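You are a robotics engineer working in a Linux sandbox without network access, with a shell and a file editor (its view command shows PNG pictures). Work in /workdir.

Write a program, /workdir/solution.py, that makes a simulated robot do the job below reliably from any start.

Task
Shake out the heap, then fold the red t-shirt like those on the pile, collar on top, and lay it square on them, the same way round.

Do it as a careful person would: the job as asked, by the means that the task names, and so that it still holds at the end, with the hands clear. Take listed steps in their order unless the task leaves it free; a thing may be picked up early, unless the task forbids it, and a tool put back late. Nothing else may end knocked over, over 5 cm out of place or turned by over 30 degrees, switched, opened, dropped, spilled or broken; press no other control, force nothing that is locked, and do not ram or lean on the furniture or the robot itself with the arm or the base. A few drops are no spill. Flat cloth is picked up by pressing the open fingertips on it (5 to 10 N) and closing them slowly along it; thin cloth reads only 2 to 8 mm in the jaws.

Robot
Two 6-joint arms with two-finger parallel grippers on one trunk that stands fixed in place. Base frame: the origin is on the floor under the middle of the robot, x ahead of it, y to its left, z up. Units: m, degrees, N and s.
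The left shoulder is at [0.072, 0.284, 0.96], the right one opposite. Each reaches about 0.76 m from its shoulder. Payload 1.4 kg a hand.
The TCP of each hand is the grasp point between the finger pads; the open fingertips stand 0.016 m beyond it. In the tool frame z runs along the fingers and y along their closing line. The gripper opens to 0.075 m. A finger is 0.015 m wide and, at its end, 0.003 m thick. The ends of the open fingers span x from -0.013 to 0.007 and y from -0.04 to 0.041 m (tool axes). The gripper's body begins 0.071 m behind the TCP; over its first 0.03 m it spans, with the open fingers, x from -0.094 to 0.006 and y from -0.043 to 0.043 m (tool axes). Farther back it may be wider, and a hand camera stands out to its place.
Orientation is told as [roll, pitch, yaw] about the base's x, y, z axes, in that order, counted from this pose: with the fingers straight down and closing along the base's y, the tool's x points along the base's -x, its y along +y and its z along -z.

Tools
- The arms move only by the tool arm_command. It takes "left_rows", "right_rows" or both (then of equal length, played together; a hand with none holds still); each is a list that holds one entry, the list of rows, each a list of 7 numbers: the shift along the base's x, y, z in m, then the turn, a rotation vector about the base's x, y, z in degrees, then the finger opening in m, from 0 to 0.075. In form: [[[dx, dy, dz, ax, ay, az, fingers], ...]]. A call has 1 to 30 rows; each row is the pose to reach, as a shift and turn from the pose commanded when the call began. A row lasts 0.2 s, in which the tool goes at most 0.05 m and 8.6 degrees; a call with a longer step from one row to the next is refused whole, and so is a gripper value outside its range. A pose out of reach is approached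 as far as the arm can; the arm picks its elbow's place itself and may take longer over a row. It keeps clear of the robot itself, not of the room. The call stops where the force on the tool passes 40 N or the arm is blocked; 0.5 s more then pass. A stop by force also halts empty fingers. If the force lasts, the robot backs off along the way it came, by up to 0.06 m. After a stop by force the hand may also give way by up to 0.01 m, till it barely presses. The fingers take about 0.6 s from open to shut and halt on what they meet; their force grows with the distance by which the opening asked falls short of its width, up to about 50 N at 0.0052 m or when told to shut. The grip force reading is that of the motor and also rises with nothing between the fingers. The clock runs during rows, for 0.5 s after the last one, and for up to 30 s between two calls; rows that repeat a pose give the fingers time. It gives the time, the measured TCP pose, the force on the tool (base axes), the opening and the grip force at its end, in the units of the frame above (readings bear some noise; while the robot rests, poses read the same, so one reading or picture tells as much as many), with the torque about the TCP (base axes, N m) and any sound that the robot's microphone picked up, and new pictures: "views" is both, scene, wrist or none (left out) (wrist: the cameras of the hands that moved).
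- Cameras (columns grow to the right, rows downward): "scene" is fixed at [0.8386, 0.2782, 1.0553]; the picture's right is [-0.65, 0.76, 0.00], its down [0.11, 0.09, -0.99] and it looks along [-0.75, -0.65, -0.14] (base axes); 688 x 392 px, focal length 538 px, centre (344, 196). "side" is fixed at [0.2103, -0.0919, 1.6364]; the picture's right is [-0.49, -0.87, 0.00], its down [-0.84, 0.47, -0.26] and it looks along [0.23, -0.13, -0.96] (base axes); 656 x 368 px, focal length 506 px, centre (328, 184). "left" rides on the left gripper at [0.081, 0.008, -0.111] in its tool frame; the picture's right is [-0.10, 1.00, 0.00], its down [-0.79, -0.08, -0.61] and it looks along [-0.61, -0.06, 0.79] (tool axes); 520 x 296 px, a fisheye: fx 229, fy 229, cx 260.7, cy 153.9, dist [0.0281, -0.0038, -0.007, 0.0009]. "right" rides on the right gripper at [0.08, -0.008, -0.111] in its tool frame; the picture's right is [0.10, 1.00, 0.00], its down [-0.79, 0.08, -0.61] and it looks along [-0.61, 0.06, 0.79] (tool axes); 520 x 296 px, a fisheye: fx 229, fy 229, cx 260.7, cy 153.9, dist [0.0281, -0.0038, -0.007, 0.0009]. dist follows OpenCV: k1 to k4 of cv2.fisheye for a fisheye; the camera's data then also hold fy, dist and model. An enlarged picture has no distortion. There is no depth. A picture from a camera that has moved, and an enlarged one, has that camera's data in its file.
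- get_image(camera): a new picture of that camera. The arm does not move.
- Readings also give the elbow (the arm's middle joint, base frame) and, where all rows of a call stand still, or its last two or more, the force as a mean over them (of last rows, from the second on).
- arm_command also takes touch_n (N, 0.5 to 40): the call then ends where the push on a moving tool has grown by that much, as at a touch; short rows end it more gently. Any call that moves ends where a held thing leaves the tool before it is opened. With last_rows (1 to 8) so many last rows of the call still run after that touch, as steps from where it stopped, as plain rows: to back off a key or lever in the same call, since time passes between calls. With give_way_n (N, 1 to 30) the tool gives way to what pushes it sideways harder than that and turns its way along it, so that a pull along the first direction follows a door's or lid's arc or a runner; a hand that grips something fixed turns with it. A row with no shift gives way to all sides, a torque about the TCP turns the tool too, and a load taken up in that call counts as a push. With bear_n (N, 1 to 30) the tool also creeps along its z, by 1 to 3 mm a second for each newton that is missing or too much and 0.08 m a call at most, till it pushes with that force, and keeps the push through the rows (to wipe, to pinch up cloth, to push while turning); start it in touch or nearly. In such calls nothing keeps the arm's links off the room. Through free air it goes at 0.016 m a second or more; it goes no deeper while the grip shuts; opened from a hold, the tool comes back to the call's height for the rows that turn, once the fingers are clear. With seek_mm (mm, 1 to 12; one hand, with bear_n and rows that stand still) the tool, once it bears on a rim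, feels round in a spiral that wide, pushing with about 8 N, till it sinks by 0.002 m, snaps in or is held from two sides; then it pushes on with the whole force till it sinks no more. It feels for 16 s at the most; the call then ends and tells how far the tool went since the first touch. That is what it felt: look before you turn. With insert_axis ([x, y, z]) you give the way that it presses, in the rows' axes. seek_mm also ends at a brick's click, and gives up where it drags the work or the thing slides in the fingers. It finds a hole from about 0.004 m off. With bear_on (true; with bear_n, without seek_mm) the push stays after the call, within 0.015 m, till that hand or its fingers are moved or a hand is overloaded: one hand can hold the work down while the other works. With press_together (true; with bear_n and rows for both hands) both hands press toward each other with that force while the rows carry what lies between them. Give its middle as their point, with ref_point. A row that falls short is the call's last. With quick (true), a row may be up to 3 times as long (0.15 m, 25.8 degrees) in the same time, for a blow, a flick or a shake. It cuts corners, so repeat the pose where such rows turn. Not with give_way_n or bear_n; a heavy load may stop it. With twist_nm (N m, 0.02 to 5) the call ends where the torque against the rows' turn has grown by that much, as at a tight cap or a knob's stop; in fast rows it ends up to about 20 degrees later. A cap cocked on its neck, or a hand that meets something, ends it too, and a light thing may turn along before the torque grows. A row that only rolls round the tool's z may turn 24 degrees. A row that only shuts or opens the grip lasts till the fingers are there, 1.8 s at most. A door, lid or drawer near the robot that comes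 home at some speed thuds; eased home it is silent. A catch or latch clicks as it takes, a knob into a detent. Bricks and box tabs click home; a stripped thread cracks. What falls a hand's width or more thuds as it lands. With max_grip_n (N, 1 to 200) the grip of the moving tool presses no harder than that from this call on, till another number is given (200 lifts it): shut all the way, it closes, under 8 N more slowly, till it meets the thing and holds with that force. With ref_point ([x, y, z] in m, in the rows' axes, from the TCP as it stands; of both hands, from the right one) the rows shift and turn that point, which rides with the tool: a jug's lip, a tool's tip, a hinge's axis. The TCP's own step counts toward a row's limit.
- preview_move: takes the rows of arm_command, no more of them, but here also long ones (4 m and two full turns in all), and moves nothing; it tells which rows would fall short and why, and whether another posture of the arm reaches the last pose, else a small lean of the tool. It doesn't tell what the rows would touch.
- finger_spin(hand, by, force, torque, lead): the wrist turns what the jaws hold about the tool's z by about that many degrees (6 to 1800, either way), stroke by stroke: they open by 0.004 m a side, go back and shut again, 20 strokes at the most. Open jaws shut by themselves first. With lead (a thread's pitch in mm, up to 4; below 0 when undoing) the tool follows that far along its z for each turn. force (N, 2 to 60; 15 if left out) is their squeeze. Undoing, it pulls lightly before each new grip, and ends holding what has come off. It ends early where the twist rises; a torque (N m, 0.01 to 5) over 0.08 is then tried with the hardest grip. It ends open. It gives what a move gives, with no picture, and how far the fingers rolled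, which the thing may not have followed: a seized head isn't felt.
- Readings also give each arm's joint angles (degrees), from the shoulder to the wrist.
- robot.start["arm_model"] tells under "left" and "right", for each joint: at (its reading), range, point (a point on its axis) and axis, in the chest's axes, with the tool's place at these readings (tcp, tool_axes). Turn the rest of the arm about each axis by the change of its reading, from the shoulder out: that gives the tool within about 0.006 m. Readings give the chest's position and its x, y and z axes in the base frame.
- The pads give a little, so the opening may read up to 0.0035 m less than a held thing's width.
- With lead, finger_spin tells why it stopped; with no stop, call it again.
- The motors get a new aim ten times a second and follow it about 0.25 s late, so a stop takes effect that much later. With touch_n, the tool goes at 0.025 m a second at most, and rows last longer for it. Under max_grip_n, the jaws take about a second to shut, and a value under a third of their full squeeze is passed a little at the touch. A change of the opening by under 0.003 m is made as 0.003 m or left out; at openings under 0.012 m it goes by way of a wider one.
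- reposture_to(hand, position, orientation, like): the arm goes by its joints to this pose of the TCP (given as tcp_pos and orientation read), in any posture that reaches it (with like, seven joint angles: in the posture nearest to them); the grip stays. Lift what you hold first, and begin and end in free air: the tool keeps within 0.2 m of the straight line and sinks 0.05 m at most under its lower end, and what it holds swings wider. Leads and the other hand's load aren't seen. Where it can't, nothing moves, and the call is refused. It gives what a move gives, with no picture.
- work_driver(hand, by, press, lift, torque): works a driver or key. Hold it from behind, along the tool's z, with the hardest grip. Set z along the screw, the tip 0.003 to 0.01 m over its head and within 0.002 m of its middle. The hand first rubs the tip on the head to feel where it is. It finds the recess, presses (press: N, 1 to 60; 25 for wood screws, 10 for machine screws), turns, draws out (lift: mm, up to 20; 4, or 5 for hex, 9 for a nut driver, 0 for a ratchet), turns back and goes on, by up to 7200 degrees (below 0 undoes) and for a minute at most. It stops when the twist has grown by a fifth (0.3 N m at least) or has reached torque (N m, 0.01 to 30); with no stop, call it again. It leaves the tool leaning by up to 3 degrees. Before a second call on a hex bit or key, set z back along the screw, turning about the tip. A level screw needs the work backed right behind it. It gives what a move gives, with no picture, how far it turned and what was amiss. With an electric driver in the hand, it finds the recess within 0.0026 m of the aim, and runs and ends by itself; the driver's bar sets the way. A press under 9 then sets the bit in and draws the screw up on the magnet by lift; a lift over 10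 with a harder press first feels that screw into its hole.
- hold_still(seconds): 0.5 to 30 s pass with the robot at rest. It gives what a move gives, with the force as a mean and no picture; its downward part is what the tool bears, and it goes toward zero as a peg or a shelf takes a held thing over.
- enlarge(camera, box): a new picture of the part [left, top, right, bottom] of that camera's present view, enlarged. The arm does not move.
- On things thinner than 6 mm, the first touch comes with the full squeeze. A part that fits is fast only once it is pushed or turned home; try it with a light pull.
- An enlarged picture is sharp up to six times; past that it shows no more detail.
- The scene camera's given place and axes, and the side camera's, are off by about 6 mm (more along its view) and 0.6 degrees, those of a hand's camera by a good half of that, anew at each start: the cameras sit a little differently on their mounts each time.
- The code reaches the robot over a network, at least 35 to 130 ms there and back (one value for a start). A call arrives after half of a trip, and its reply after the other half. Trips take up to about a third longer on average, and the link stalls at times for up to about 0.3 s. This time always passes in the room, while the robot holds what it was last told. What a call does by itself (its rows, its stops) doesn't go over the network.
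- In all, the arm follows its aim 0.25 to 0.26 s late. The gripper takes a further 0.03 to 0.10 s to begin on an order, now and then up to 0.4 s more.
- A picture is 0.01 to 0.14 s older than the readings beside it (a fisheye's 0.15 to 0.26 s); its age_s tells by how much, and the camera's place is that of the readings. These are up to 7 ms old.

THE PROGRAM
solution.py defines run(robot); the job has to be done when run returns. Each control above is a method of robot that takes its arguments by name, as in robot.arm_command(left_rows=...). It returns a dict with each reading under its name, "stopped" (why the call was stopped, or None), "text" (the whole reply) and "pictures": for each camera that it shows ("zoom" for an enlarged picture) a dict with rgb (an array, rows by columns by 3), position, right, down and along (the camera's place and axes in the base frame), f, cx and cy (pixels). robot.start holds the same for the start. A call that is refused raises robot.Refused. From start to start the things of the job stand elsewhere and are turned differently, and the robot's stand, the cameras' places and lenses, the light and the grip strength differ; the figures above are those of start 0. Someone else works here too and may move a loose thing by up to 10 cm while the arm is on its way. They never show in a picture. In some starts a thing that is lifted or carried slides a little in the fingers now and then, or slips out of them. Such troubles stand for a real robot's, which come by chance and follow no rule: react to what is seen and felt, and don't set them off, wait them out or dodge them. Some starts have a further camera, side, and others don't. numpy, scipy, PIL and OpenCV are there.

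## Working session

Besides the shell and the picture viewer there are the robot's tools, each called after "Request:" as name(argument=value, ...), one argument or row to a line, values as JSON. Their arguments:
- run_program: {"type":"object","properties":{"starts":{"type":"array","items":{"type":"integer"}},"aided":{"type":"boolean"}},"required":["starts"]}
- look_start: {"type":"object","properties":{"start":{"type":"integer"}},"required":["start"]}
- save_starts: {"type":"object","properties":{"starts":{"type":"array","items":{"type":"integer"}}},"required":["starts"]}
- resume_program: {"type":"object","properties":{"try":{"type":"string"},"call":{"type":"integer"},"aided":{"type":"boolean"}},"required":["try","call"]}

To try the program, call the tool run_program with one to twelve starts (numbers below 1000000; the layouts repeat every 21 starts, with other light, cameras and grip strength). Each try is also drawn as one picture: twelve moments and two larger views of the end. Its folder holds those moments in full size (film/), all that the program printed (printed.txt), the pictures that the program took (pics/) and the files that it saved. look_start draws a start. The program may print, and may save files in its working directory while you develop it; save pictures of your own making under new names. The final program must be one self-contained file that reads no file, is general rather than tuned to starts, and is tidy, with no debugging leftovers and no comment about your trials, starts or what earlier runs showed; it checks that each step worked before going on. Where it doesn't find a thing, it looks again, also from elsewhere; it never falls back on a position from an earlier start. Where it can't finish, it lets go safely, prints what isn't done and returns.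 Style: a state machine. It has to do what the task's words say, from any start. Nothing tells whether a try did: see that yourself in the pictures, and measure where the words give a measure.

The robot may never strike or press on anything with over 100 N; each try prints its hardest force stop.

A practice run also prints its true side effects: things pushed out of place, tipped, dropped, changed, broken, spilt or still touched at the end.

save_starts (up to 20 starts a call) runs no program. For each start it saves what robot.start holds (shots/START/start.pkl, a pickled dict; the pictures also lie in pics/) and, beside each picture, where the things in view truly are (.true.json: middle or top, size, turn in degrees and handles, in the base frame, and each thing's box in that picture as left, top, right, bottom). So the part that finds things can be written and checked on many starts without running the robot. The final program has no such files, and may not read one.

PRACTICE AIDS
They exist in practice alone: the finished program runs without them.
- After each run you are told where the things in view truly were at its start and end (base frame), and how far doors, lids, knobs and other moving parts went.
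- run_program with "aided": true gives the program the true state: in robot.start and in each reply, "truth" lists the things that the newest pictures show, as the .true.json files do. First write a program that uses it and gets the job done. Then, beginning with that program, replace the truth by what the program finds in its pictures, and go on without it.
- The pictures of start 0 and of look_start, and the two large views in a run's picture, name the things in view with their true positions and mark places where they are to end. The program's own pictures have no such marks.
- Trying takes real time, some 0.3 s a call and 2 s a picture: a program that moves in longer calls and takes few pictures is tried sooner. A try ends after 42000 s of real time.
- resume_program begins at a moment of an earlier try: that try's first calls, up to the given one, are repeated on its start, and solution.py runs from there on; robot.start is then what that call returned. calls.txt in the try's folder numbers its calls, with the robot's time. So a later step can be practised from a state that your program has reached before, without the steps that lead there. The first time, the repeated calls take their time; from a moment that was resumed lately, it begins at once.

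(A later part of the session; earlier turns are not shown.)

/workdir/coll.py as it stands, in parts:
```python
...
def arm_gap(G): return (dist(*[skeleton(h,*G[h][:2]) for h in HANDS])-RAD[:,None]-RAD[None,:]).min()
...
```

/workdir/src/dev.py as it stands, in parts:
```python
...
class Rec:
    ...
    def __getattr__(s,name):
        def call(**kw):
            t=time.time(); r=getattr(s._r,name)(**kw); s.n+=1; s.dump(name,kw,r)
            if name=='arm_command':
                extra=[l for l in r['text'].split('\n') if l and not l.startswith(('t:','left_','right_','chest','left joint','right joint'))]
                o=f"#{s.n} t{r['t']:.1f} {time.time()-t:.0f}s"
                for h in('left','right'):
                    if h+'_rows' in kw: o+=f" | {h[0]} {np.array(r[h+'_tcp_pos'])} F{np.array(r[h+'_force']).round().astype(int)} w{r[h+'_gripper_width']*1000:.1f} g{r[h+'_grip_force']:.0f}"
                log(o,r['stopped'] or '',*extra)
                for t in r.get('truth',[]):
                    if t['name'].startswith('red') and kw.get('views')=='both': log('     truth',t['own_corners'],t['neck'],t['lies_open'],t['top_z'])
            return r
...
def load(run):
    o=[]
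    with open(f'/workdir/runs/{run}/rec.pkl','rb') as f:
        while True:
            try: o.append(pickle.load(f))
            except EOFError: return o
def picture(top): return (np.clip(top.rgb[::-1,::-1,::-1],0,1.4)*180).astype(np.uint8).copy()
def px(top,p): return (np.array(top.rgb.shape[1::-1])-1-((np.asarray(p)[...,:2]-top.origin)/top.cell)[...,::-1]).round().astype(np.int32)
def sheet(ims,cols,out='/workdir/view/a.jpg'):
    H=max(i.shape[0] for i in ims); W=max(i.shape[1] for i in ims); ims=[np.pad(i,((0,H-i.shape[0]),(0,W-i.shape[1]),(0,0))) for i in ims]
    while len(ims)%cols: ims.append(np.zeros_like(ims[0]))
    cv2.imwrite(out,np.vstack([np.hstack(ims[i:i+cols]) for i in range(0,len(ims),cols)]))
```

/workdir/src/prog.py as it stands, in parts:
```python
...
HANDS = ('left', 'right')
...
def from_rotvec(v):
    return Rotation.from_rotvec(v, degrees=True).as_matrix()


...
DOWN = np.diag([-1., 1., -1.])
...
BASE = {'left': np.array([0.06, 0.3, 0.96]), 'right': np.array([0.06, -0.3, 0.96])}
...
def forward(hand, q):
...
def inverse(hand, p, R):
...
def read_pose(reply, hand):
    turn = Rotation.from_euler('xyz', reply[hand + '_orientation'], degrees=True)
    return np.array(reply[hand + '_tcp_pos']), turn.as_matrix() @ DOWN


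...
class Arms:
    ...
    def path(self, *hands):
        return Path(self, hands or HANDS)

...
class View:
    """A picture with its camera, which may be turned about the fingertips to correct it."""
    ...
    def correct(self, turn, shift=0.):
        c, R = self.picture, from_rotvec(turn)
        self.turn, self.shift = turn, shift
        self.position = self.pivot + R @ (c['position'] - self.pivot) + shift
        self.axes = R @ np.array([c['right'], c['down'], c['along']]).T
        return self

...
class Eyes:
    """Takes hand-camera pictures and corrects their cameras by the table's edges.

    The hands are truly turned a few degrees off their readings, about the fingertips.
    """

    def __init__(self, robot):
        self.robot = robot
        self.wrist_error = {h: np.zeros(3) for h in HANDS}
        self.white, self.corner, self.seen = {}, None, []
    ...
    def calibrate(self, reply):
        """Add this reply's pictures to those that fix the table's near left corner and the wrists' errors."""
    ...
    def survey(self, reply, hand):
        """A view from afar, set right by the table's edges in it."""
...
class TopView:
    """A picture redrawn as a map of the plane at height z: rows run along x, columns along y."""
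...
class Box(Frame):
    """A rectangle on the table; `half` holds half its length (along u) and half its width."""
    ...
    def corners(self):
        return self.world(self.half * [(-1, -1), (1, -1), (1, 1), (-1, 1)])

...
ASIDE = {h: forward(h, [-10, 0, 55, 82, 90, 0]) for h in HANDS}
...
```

```bash
cd /workdir && cat > /tmp/t2.py <<'E'
import sys,glob; sys.path.insert(0,'/workdir/src'); sys.path.insert(0,'/workdir')
from dev import *
from prog import *
for d in sorted(glob.glob('runs/00[78]_*')+glob.glob('runs/02[013]_*')):
    run=d.split('/')[-1]
    try: L=load(run)
    except Exception as e: continue
    S={}
    for n,_,_,r in L:
        for t in r.get('truth',[]):
            k=t['name'][:9]; c=np.array(t['centre'][:2])
            if k not in S: S[k]=[(n,c)]
            elif np.linalg.norm(c-S[k][-1][1])>.015 and len(S[k])<2: S[k].append((n,c))
    print(run,*[f"{k}:"+'>'.join(f'{n}{c}' for n,c in v) for k,v in S.items() if k.startswith(('red','card'))])
E
python3 /tmp/t2.py; python3 - <<'E'
import sys; sys.path.insert(0,'/workdir/src')
from dev import *
for s in (0,2,13):
    L=load(f'008_start{s}')
    print([(n,r.get('left_gripper_width'),r.get('left_grip_force')) for n,_,_,r in L[5:10]])
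E
```

```text
008_start0 red t-shi:0[ 0.406 -0.313]>12[ 0.421 -0.339] cardboard:0[0.591 0.096]>7[0.746 0.197]
008_start1 red t-shi:0[ 0.344 -0.327]>12[ 0.356 -0.357] cardboard:0[0.528 0.086]>7[0.741 0.195]
008_start12 red t-shi:0[ 0.294 -0.277]>13[ 0.433 -0.18 ] cardboard:0[0.477 0.136]>7[0.746 0.257]
008_start13 red t-shi:0[ 0.356 -0.263]>12[ 0.363 -0.278] cardboard:0[0.487 0.104]>7[0.748 0.261]
008_start14 red t-shi:0[ 0.294 -0.377]>13[ 0.427 -0.169] cardboard:0[ 0.484 -0.007]>7[0.737 0.147]
008_start2 red t-shi:0[ 0.344 -0.377]>13[ 0.435 -0.189] cardboard:0[0.493 0.007]>7[0.751 0.15 ]
008_start3 red t-shi:0[ 0.344 -0.377]>13[ 0.424 -0.196] cardboard:0[ 0.524 -0.006]>7[0.739 0.155]
008_start5 red t-shi:0[ 0.406 -0.313]>13[ 0.43  -0.167] cardboard:0[0.61  0.062]>7[0.753 0.21 ]
008_start6 red t-shi:0[ 0.406 -0.363]>12[ 0.409 -0.378] cardboard:0[0.51  0.041]>7[0.742 0.148]
008_start7 red t-shi:0[ 0.306 -0.363]>12[ 0.318 -0.392] cardboard:0[0.421 0.017]>7[0.748 0.15 ]
008_start8 red t-shi:0[ 0.294 -0.327]>12[ 0.301 -0.352] cardboard:0[0.456 0.084]>7[0.746 0.206]
008_start9 red t-shi:0[ 0.344 -0.327]>13[ 0.427 -0.19 ] cardboard:0[0.526 0.038]>7[0.742 0.194]
020_start13 red t-shi:0[ 0.356 -0.263] cardboard:0[0.487 0.104]
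020_start34 red t-shi:0[ 0.356 -0.263] cardboard:0[0.487 0.104]
020_start55 red t-shi:0[ 0.356 -0.263] cardboard:0[0.487 0.104]
020_start76 red t-shi:0[ 0.356 -0.263] cardboard:0[0.487 0.104]
020_start97 red t-shi:0[ 0.356 -0.263] cardboard:0[0.487 0.104]
021_start13 red t-shi:0[ 0.356 -0.263] cardboard:0[0.487 0.104]
021_start34 red t-shi:0[ 0.356 -0.263] cardboard:0[0.487 0.104]
021_start55 red t-shi:0[ 0.356 -0.263] cardboard:0[0.487 0.104]
021_start76 red t-shi:0[ 0.356 -0.263] cardboard:0[0.487 0.104]
021_start97 red t-shi:0[ 0.356 -0.263] cardboard:0[0.487 0.104]
023_start118 red t-shi:0[ 0.356 -0.263] cardboard:0[0.487 0.104]
023_start13 red t-shi:0[ 0.356 -0.263] cardboard:0[0.487 0.104]
023_start139 red t-shi:0[ 0.356 -0.263] cardboard:0[0.487 0.104]
023_start160 red t-shi:0[ 0.356 -0.263] cardboard:0[0.487 0.104]
023_start181 red t-shi:0[ 0.356 -0.263] cardboard:0[0.487 0.104]
023_start34 red t-shi:0[ 0.356 -0.263] cardboard:0[0.487 0.104]
023_start55 red t-shi:0[ 0.356 -0.263] cardboard:0[0.487 0.104]
023_start76 red t-shi:0[ 0.356 -0.263] cardboard:0[0.487 0.104]
023_start97 red t-shi:0[ 0.356 -0.263] cardboard:0[0.487 0.104]
[(5, 0.05, 0.0), (6, 0.004, 16.2), (7, 0.004, 15.6), (8, 0.0399, 0.1), (9, 0.0399, 0.1)]
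[(5, 0.0502, 0.1), (6, 0.0038, 17.1), (7, 0.0038, 16.6), (8, 0.0399, 0.1), (9, 0.0399, 0.1)]
[(5, 0.05, 0.0), (6, 0.004, 16.4), (7, 0.004, 16.6), (8, 0.04, 0.0), (9, 0.04, 0.0)]
```

```bash
cd /workdir && cat > /tmp/t3.py <<'E'
import sys,glob; sys.path.insert(0,'/workdir/src'); sys.path.insert(0,'/workdir')
from dev import *
from prog import *
# commanded vs read for free-air call ends
X=[]
for d in sorted(glob.glob('runs/008_*')+glob.glob('runs/02[013]_*')):
    run=d.split('/')[-1]
    try: L=load(run)
    except Exception as e: continue
    aim={h:read_pose(L[0][3],h) for h in HANDS}
    for n,name,kw,r in L[1:]:
        if name!='arm_command': continue
        for h in HANDS:
            if h+'_rows' not in kw: continue
            rows=np.array(kw[h+'_rows'][0]); P=[(aim[h][0]+w[:3],from_rotvec(w[3:6])@aim[h][1]) for w in rows]
            prev=([aim[h]]+P); aim[h]=P[-1]
            if r['stopped'] or 'out of reach' in r['text'] or 'bear_n' in kw: aim[h]=read_pose(r,h); continue
            if aim[h][0][2]<.80: continue
            Q=[inverse(h,*p) for p in prev]
            if any(q is None for q in Q): continue
            Q=np.array(Q); qr=np.array(r[h+'_joint angles'])
            if len(qr)==7: qr=np.delete(qr,2)
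            sg=np.zeros(6)
            for j in range(6):
                dd=Q[-1,j]-Q[::-1,j]; k=np.argmax(abs(dd)>1.5); sg[j]=np.sign(dd[k]) if abs(dd[k])>1.5 else 0
            p=np.array(r[h+'_tcp_pos'])
            X.append((int(run.split('start')[1]),h=='right',np.linalg.norm((aim[h][0]-BASE[h])[:2]),aim[h][0][2],*(p-aim[h][0]),*(inverse(h,*read_pose(r,h))-Q[-1] if inverse(h,*read_pose(r,h)) is not None else np.full(6,np.nan)),*sg))
X=np.array(X); X=X[~np.isnan(X).any(1)]; print(X.shape)
for j in range(6):
    print(j,*[f'{s}: {np.median(X[X[:,13+j]==s,7+j]):.2f}±{np.std(X[X[:,13+j]==s,7+j]):.2f}' for s in(-1,1)])
for a,b in((.2,.35),(.35,.45),(.45,.55),(.55,.7)):
    m=(X[:,2]>a)&(X[:,2]<b)&(X[:,3]<.95); print(a,b,m.sum(),np.percentile(X[m,6],[5,25,50,75,95])*1000)
E
python3 /tmp/t3.py
```

```text
(289, 19)
0 -1: 0.24±0.85 1: -0.15±1.12
1 -1: 0.25±1.58 1: -0.41±1.02
2 -1: 0.59±2.66 1: -0.28±2.31
3 -1: 0.23±0.91 1: -0.52±1.88
4 -1: 0.20±3.28 1: -0.16±1.19
5 -1: 0.18±1.14 1: -0.30±0.39
0.2 0.35 21 [-6.025 -5.425 -2.262  3.6    4.1  ]
0.35 0.45 29 [-5.325  1.3    4.2    5.7    6.4  ]
0.45 0.55 18 [-6.446 -1.389  1.95   3.775  4.914]
0.55 0.7 48 [-10.043  -5.792  -0.636   3.008   5.536]
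```

```bash
cd /workdir && rm -f view/a.jpg && cat > /tmp/t4.py <<'E'
import sys,glob; sys.path.insert(0,'/workdir/src'); sys.path.insert(0,'/workdir')
from dev import *
from prog import *
ims=[];ims2=[]
for s in [0,1,2,3,5,6,7,8,9,12,13,14]:
    L=load(f'008_start{s}'); E=Eyes(None); E.calibrate(L[0][3]); E.calibrate(L[1][3]); E.calibrate(L[2][3])
    r=[x[3] for x in L if 'right' in x[3].get('pictures',{})][-1]; z=[x[3] for x in L if 'zoom' in x[3].get('pictures',{})]
    v=E.survey(r,'right'); zv=View(z[-1]['pictures']['zoom'],'right',r).correct(v.turn,v.shift)
    top=E.top(zv,.75,(.15,.85,-.36,.24),.002); a=picture(top); t=[t for t in r['truth'] if t['name'].startswith('red')][0]
    for i,c in enumerate(t['own_corners']): cv2.circle(a,tuple(map(int,px(top,c))),4,[(255,0,0),(255,255,0),(0,255,0),(0,255,255)][i],1)
    cv2.circle(a,tuple(map(int,px(top,t['neck']))),4,(255,255,255),1); cv2.putText(a,f"{s} {t['lies_open']}",(5,15),0,.5,(0,0,0)); ims.append(a)
    r=L[2][3]; v=E.survey(r,'right'); zv=View(z[0]['pictures']['zoom'],'right',r).correct(v.turn,v.shift); t=[t for t in L[0][3]['truth']+r['truth'] if t['name'].startswith('red')][0]; c=t['centre']
    top=E.top(zv,.76,(c[0]-.15,c[0]+.15,c[1]-.15,c[1]+.15),.001); a=picture(top)
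    for i,c in enumerate(t['own_corners']): cv2.circle(a,tuple(map(int,px(top,c))),4,[(255,0,0),(255,255,0),(0,255,0),(0,255,255)][i],1)
    cv2.circle(a,tuple(map(int,px(top,t['neck']))),4,(255,255,255),1); ims2.append(a)
sheet(ims[:6]+ims2[:6]+ims[6:]+ims2[6:],6)
E
python3 /tmp/t4.py
```

```text
(no output)
```

View /workdir/view/a.jpg

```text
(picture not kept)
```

```bash
cd /workdir && rm -f view/a.jpg && sed -i 's/top=E.top(zv,.75,(.15,.85,-.36,.24),.002)/top=E.top(v,.75,(.2,.8,-.36,.24),.002)/; s/top=E.top(zv,.76,/top=E.top(v,.76,/' /tmp/t4.py && python3 /tmp/t4.py
```

```text
(no output)
```

View /workdir/view/a.jpg

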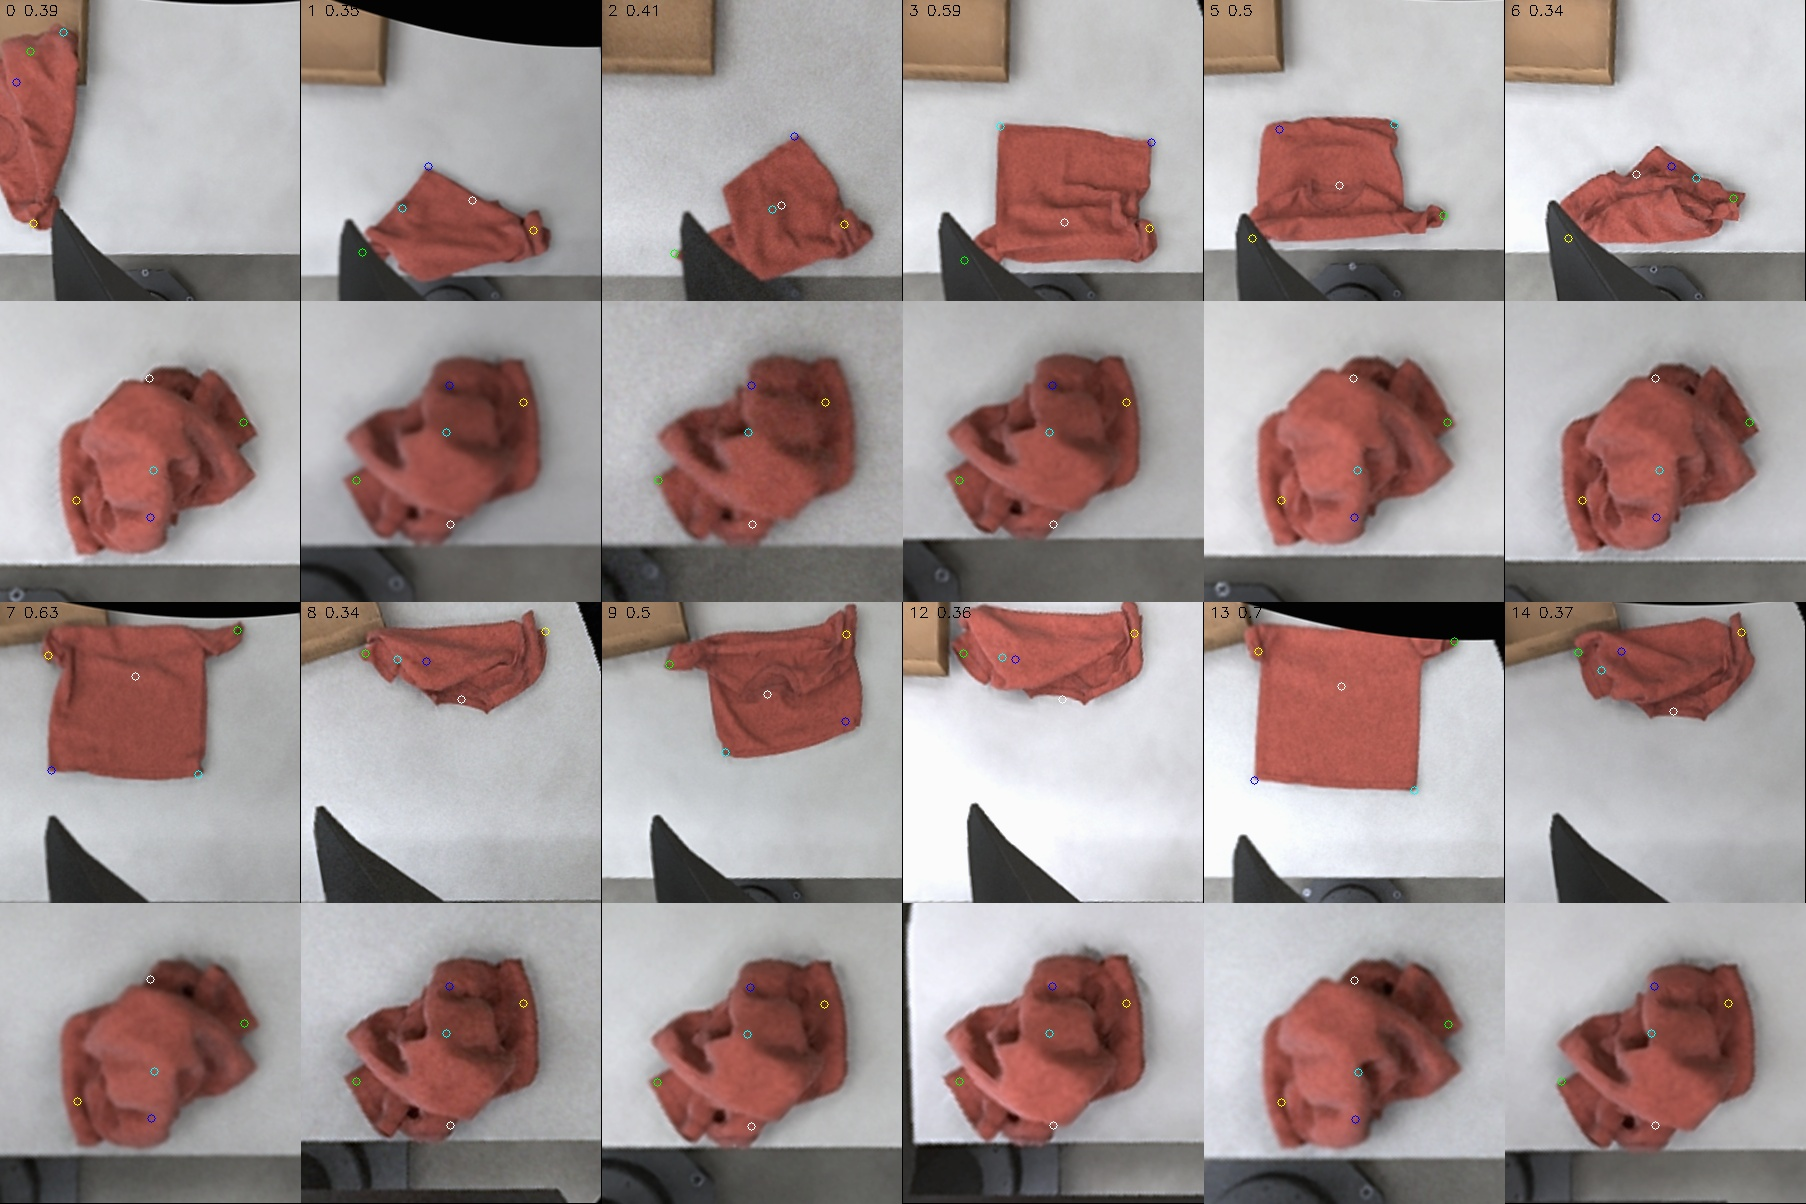

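```bash
cd /workdir && rm -f view/a.jpg && ls runs/011_start13/*.png runs/015_start13/*.png runs/016_start13/*.png runs/022_start13/*.png runs/024_start13/*.png | tr '\n' ' ' && python3 - <<'E'
import sys; sys.path.insert(0,'/workdir/src')
from dev import *
ims=[cv2.imread(f'runs/{a}') for a in ['011_start13/top0.png','015_start13/top1.png','015_start13/top2.png','016_start13/top0.png','024_start13/top0.png','022_start13/top0.png'] if os.path.exists(f'runs/{a}')]
sheet(ims,3)
E
cat runs/016_start13/solution.py; cat runs/015_start13/solution.py; cat runs/015_start13/log.txt | cut -c1-170 | head -40
```

```text
runs/011_start13/film.png runs/011_start13/top0.png runs/011_start13/top1.png runs/011_start13/top2.png runs/011_start13/top3.png runs/015_start13/film.png runs/015_start13/top0.png runs/015_start13/top1.png runs/016_start13/film.png runs/016_start13/top0.png runs/016_start13/top1.png runs/016_start13/top2.png runs/022_start13/film.png runs/022_start13/final.png runs/022_start13/top0.png runs/022_start13/top1.png runs/022_start13/top2.png runs/024_start13/film.png runs/024_start13/final.png runs/024_start13/top0.png runs/024_start13/top1.png runs/024_start13/top2.png import sys; sys.path.insert(0,'/workdir/src')
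from e_common import *
def run(robot):
    C=Ctx(robot); A=C.A; F=Frame(.285,-.051,-.9)
    fold_side(A,F,'left',(.315,.208),(.018,.148)); o=C.look(); p=sleeve_point(o,F,'right'); log('sleeve',p)
    l=F.local(o); q=l[l[:,0]<.1]; hem=np.array([np.percentile(q[q[:,1]<-.1,0],10)+.016,-np.percentile(q[:,1],5)-.011]); log('hem',hem)
    fold_side(A,F,'right',p,hem)
    o=C.look(); F,half=body(o,F,.09)
    G=half_fold(A,F,max(half,.08)); o=C.look(); K=pack_frame(o,G)
    pick(A,K); hang(A,K); flip(A); lay(A,C.pile); C.look(pile=True)
import sys; sys.path.insert(0,'/workdir/src')
from e_common import *
def run(robot):
    C=Ctx(robot); A=C.A; F=Frame(.285,-.051,-.9)
    fold_side(A,F,'left',(.315,.208),(.018,.148)); o=C.look(); p=sleeve_point(o,F,'right'); log('sleeve',p)
    l=F.local(o); q=l[l[:,0]<.1]; hem=np.array([np.percentile(q[q[:,1]<-.1,0],10)+.016,-np.percentile(q[:,1],5)-.011]); log('hem',hem)
    fold_side(A,F,'right',p,hem)
    o=C.look(); F,half=body(o,F,.09)
    G=half_fold(A,F,max(half,.088)); o=C.look(); K=pack_frame(o,G)
    pick(A,K); hang(A,K); flip(A); lay(A,C.pile); C.look(pile=True)
#1 t113.8 19s | l [0.594 0.153 0.824] F[-5  1 -1] w35.2 g0 | r [0.298 0.085 0.822] F[-1 -2  1] w35.2 g0 
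#2 t117.5 75s | l [0.592 0.152 0.762] F[-6  1 -1] w2.4 g51 | r [0.3   0.087 0.764] F[ 1  1 -3] w3.2 g51 
miss []
#3 t124.5 140s | l [0.467 0.106 0.899] F[ 5 -3  0] w25.2 g0 | r [ 0.308 -0.269  0.9  ] F[-1  0  0] w25.2 g0 
#4 t125.7 3s | l [0.389 0.185 0.9  ] F[-1 -2  0] w25.2 g0 | r [ 0.308 -0.269  0.9  ] F[-1  0 -2] w25.2 g0 
#5 t130.9 12s | l [0.371 0.354 1.209] F[2 0 1] w0.0 g40 | r [ 0.311 -0.12   1.335] F[1 0 0] w0.0 g39 
     truth [[0.286, -0.03, 0.763], [0.275, -0.188, 0.751], [0.568, -0.25, 0.741], [0.606, -0.099, 0.754]] [0.697, -0.047, 0.742] 0.67 0.777
area 0.09922199999999999
sleeve [0.3   0.193]
hem [0.007 0.138]
#7 t137.9 15s | l [ 0.28  -0.182  0.821] F[-4  6  0] w35.2 g0 | r [ 0.577 -0.249  0.826] F[2 0 1] w35.2 g0 
#8 t142.0 58s | l [ 0.283 -0.185  0.765] F[-2  0 -2] w3.2 g14 | r [ 0.576 -0.248  0.771] F[-9  0 -1] w2.8 g51 
miss []
#9 t148.9 75s | l [0.312 0.168 0.899] F[-1  0 -2] w24.8 g0 | r [ 0.381 -0.293  0.9  ] F[0 1 0] w24.8 g0 
#10 t154.1 11s | l [0.373 0.355 1.206] F[ 0 -1 -2] w0.0 g39 | r [ 0.311 -0.12   1.332] F[ 0  0 -1] w0.0 g40 
     truth [[0.284, -0.045, 0.76], [0.285, -0.066, 0.769], [0.566, -0.044, 0.759], [0.6, -0.103, 0.75]] [0.691, -0.054, 0.742] 0.48 0.782
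area 0.068814
body [ 0.267 -0.045 -3.457  0.078]
#12 t158.0 8s | l [0.285 0.081 0.84 ] F[1 0 1] w35.2 g0 | r [ 0.274 -0.175  0.839] F[3 1 0] w35.2 g0 
#13 t159.9 11s | l [0.284 0.029 0.758] F[ 0  0 -1] w35.2 g0 | r [ 0.276 -0.123  0.758] F[-1 -1  2] w35.2 g0 stopped in row 6 (right hand): the force on the tool passed it
```

View /workdir/view/a.jpg

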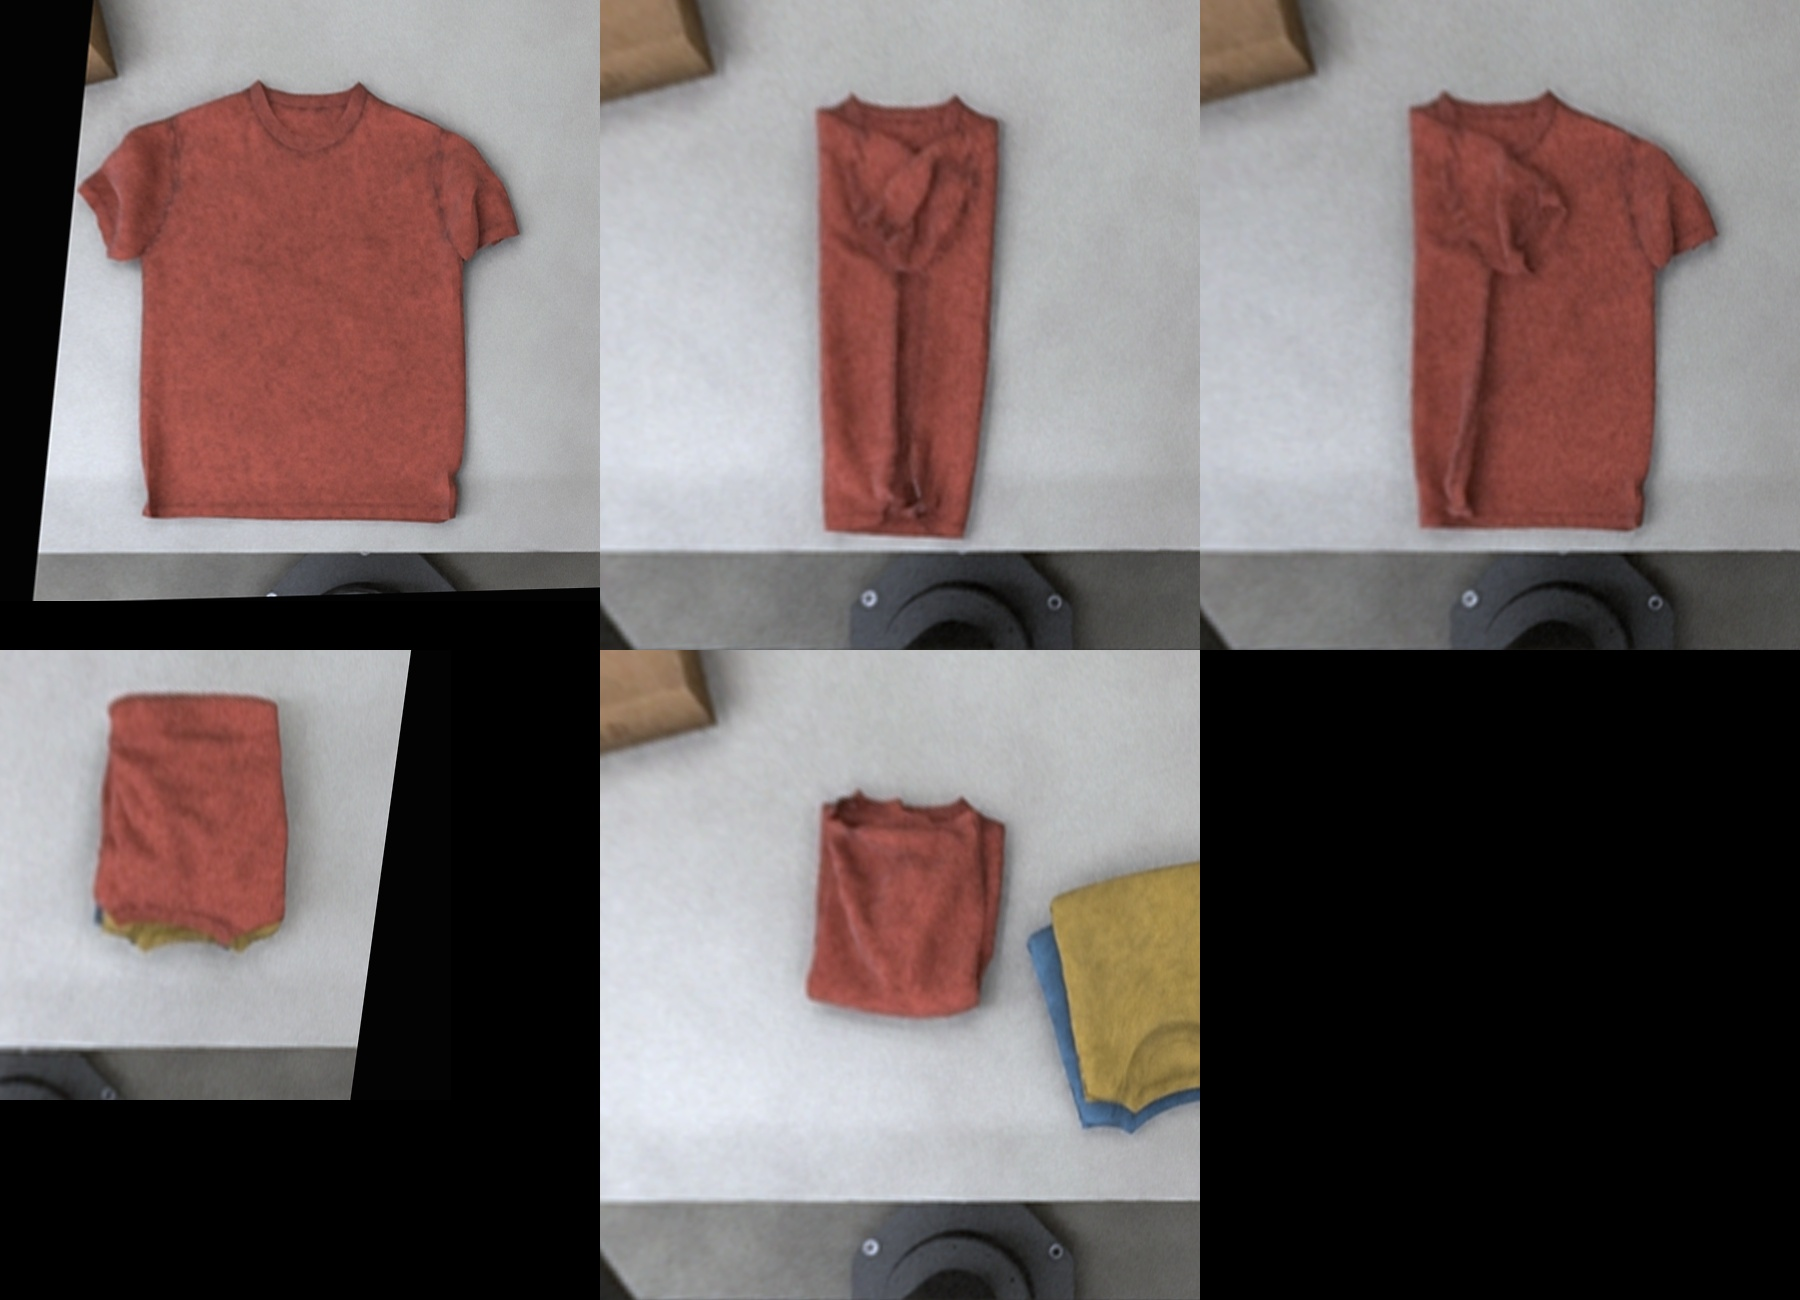

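```bash
cd /workdir && rm -f view/a.jpg && cat > /tmp/t5.py <<'E'
import sys,glob; sys.path.insert(0,'/workdir/src'); sys.path.insert(0,'/workdir')
from dev import *
from prog import *
from coll import arm_gap
L=load('024_start13'); r0=[x[3] for x in L if 'right' in x[3].get('pictures',{})][-1]; c=r0['pictures']['right']; p0,R0=read_pose(r0,'right')
def fakeview(q):
    p,R=forward('right',q); T=R@R0.T; pic=dict(c); pic['position']=p+T@(np.array(c['position'])-p0)
    for k in('right','down','along'): pic[k]=T@np.array(c[k])
    r=dict(r0); r['right_tcp_pos']=p; r['right_orientation']=Rotation.from_matrix(R@DOWN).as_euler('xyz',degrees=True); r['right_gripper_width']=0
    return View(pic,'right',r),p,R
ims=[]
for q in([51,-8,50,82,105,-112],[57,0,42,82,105,-112],[57,5,36,80,105,-112],[21,-7,56,83,104,-100],[-33,9,31,74,104,-103],[10,9,31,74,104,-103],[57,9,31,74,104,-103],[57,9,33,78,106,-110]):
    v,p,R=fakeview(q); top=TopView(v,np.ones(3)*150,.75,(0,1.1,-1.1,.45),.004); a=(top.clear[::-1,::-1,None]*np.array([200,200,200])).astype(np.uint8).copy()
    for b,col in((Box(.48,0,0,[.24,.25]),(0,0,255)),(Box(.82,-.38,0,[.13,.1]),(0,100,200)),(Box(.55,-.73,0,[.27,.2]),(0,200,200)),(Box(.4,-.32,0,[.2,.16]),(255,0,0)),(Box(.54,.06,0,[.24,.21]),(0,150,0))): cv2.polylines(a,[px(top,b.corners())],True,col,1)
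    cv2.circle(a,tuple(map(int,px(top,v.position))),4,(255,0,255),-1); cv2.putText(a,str(q),(5,15),0,.45,(0,255,0)); ims.append(a); print(q,v.position,p,round(arm_gap({'left':ASIDE['left'],'right':(p,R)}),3))
sheet(ims,4)
E
python3 /tmp/t5.py; grep -h -i "left the\|slip\|leaves\|stopped" runs/008_start*/log.txt | cut -c1-60,140-400 | head
```

```text
[51, -8, 50, 82, 105, -112] [ 0.29  -0.21   1.433] [ 0.311 -0.121  1.332] 0.381
[57, 0, 42, 82, 105, -112] [ 0.299 -0.156  1.436] [ 0.311 -0.065  1.335] 0.327
[57, 5, 36, 80, 105, -112] [ 0.31  -0.14   1.443] [ 0.325 -0.044  1.346] 0.307
[21, -7, 56, 83, 104, -100] [ 0.318 -0.341  1.384] [ 0.375 -0.267  1.283] 0.444
[-33, 9, 31, 74, 104, -103] [ 0.223 -0.559  1.439] [ 0.336 -0.577  1.365] 0.494
[10, 9, 31, 74, 104, -103] [ 0.356 -0.379  1.439] [ 0.451 -0.314  1.365] 0.471
[57, 9, 31, 74, 104, -103] [ 0.319 -0.137  1.439] [ 0.337 -0.024  1.365] 0.287
[57, 9, 33, 78, 106, -110] [ 0.322 -0.126  1.438] [ 0.339 -0.027  1.345] 0.292
t43.7 l cmd [0.45 0.3  1.28] err [-14. -66. -61.] [  1.2   9 the force on the tool changed by as much as was asked; the commanded pose now lies on the row's line, as far along as the tool got stopped in row 3 (left hand): the force on the tool changed by as much as was asked; the commanded pose now lies on the row's lin
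t43.7 r cmd [ 0.45 -0.3   1.28] err [ -4.  87. -20.] [ 0.1  the force on the tool changed by as much as was asked; the commanded pose now lies on the row's line, as far along as the tool got stopped in row 3 (left hand): the force on the tool changed by as much as was asked; the commanded pose now lies on the row's line
t47.2 l cmd [0.45 0.3  1.28] err [ -24. -125.  -54.] [ -1.4 hand): the force on the tool changed by as much as was asked; the commanded pose now lies on the row's line, as far along as the tool got stopped in row 2 (right hand): the force on the tool changed by as much as was asked; the commanded pose now lies on the ro
t47.2 r cmd [ 0.45 -0.3   1.28] err [-18. 150. -24.] [ 3.7  : the force on the tool changed by as much as was asked; the commanded pose now lies on the row's line, as far along as the tool got stopped in row 2 (right hand): the force on the tool changed by as much as was asked; the commanded pose now lies on the row's l
t42.8 l cmd [0.45 0.3  1.28] err [   8. -135.  -10.] [ -1.1 and): the force on the tool changed by as much as was asked; the commanded pose now lies on the row's line, as far along as the tool got stopped in row 1 (left hand): the force on the tool changed by as much as was asked; the commanded pose now lies on the row'
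t42.8 r cmd [ 0.45 -0.3   1.28] err [-12. 135.   4.] [ 2.5 -: the force on the tool changed by as much as was asked; the commanded pose now lies on the row's line, as far along as the tool got stopped in row 1 (left hand): the force on the tool changed by as much as was asked; the commanded pose now lies on the row's li
t47.6 l cmd [0.45 0.3  1.28] err [  -1. -106.   -7.] [  0.2 d): the force on the tool changed by as much as was asked; the commanded pose now lies on the row's line, as far along as the tool got stopped in row 2 (left hand): the force on the tool changed by as much as was asked; the commanded pose now lies on the row's 
t47.6 r cmd [ 0.45 -0.3   1.28] err [ -2. 102.  -5.] [ 0.6  ): the force on the tool changed by as much as was asked; the commanded pose now lies on the row's line, as far along as the tool got stopped in row 2 (left hand): the force on the tool changed by as much as was asked; the commanded pose now lies on the row's l
t43.5 l cmd [0.45 0.3  1.28] err [ -13. -153.   -9.] [ -1.  hand): the force on the tool changed by as much as was asked; the commanded pose now lies on the row's line, as far along as the tool got stopped in row 1 (right hand): the force on the tool changed by as much as was asked; the commanded pose now lies on the ro
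t43.5 r cmd [ 0.45 -0.3   1.28] err [-11. 145.  -6.] [ 3.9  ): the force on the tool changed by as much as was asked; the commanded pose now lies on the row's line, as far along as the tool got stopped in row 1 (right hand): the force on the tool changed by as much as was asked; the commanded pose now lies on the row's 
```

View /workdir/view/a.jpg

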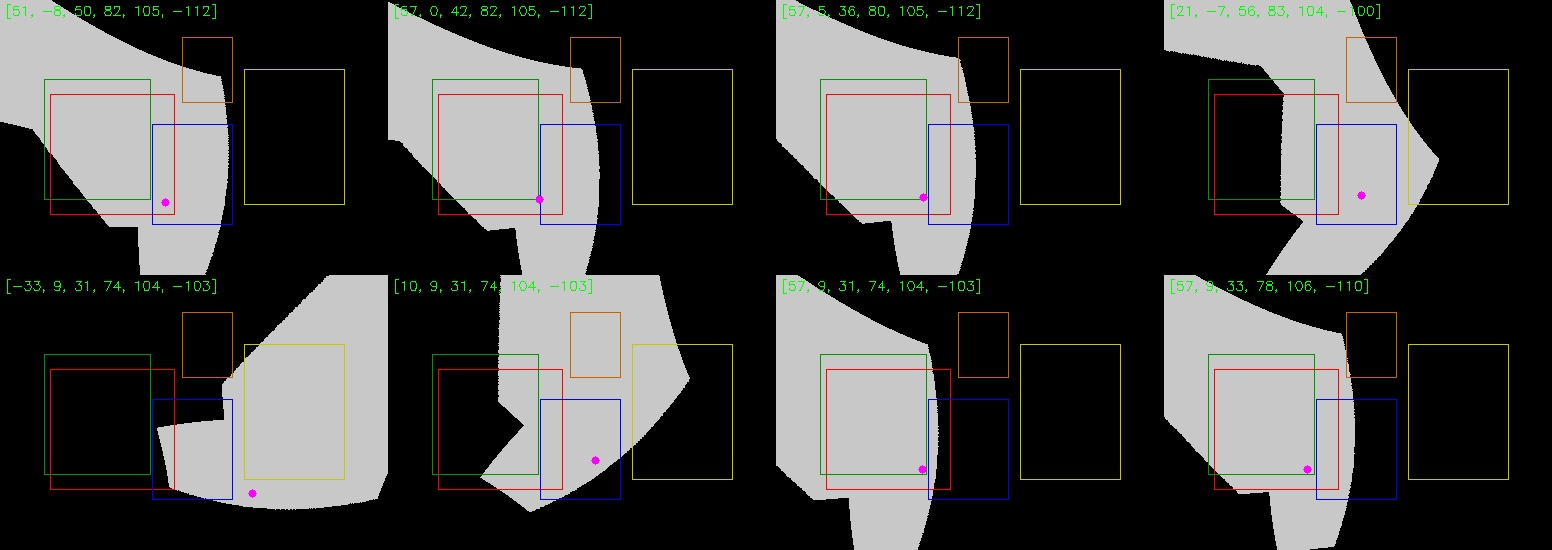

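```bash
cd /workdir && python3 - <<'E'
import sys,glob,re; sys.path.insert(0,'/workdir/src')
from dev import *
from prog import *
seen=set()
for d in sorted(glob.glob('runs/*/rec.pkl')):
    run=d.split('/')[1]
    try: L=load(run)
    except Exception as e: continue
    for n,name,kw,r in L:
        for l in r.get('text','').split('\n'):
            if l and not l.startswith(('t:','left_','right_','chest','left joint','right joint')):
                k=re.sub(r'left|right|[-\d.]+','',l)[:70]
                if k not in seen: seen.add(k); print(run,n,name,l[:420])
for s in [0,1,2,3,5,6,7,8,9,12,13,14]:
    L=load(f'008_start{s}'); r=[x[3] for x in L if 'touch_n' in x[2]][0]; print(s,round((r['left_tcp_pos'][1]-r['right_tcp_pos'][1])/2,3),r['left_force'][1],r['right_force'][1],r['left_gripper_width'],r['right_gripper_width'],end=' | ')
print([k for k in L[5][3]])
E
```

```text
008_start0 3 enlarge 3.02 times; it has an f, cx and cy of its own
008_start0 15 arm_command stopped in row 3 (left hand): the force on the tool changed by as much as was asked; the commanded pose now lies on the row's line, as far along as the tool got
008_start0 23 get_image taken
008_start1 18 arm_command right hand out of reach, approached as far as the arm can: row 16 (row 16: the arm would meet the robot's body; short by 0.021 m and 2.0 degrees)
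008_start9 12 arm_command stopped in row 6 (right hand): the held thing left the tool; the commanded pose is now the measured one
013_start13 1 preview_move every row is in reach
015_start13 13 arm_command stops so far: 1, the hardest at 40 N
015_start13 13 arm_command stopped in row 6 (right hand): the force on the tool passed its limit at 40 N (the readings are from after the stop); the commanded pose is now the measured one
0 0.223 0.4 -0.7 0.0032 0.0 | 1 0.163 -2.1 2.0 0.0037 0.0078 | 2 0.178 -1.6 2.0 0.0027 0.0072 | 3 0.175 -1.3 1.4 0.0041 0.0065 | 5 0.186 -1.4 0.4 0.0049 0.0024 | 6 0.154 -2.3 2.4 0.0083 0.0016 | 7 0.195 -1.2 0.2 0.0028 0.0046 | 8 0.163 -2.4 1.9 0.0038 0.0074 | 9 0.175 -1.7 1.0 0.0031 0.0041 | 12 0.165 -1.9 2.1 0.0039 0.0062 | 13 0.196 -0.3 0.0 0.0064 0.0024 | 14 0.151 -2.4 2.6 0.0048 0.0071 | ['stopped', 'text', 't', 'left_tcp_pos', 'left_orientation', 'left_force', 'left_wrist_torque', 'left_gripper_width', 'left_grip_force', 'left_joint angles', 'left_elbow', 'right_tcp_pos', 'right_orientation', 'right_force', 'right_wrist_torque', 'right_gripper_width', 'right_grip_force', 'right_joint angles', 'right_elbow', "left joints allow a turn about the tool's z of", 'chest position', 'chest axes', 'truth', 'pictures']
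```

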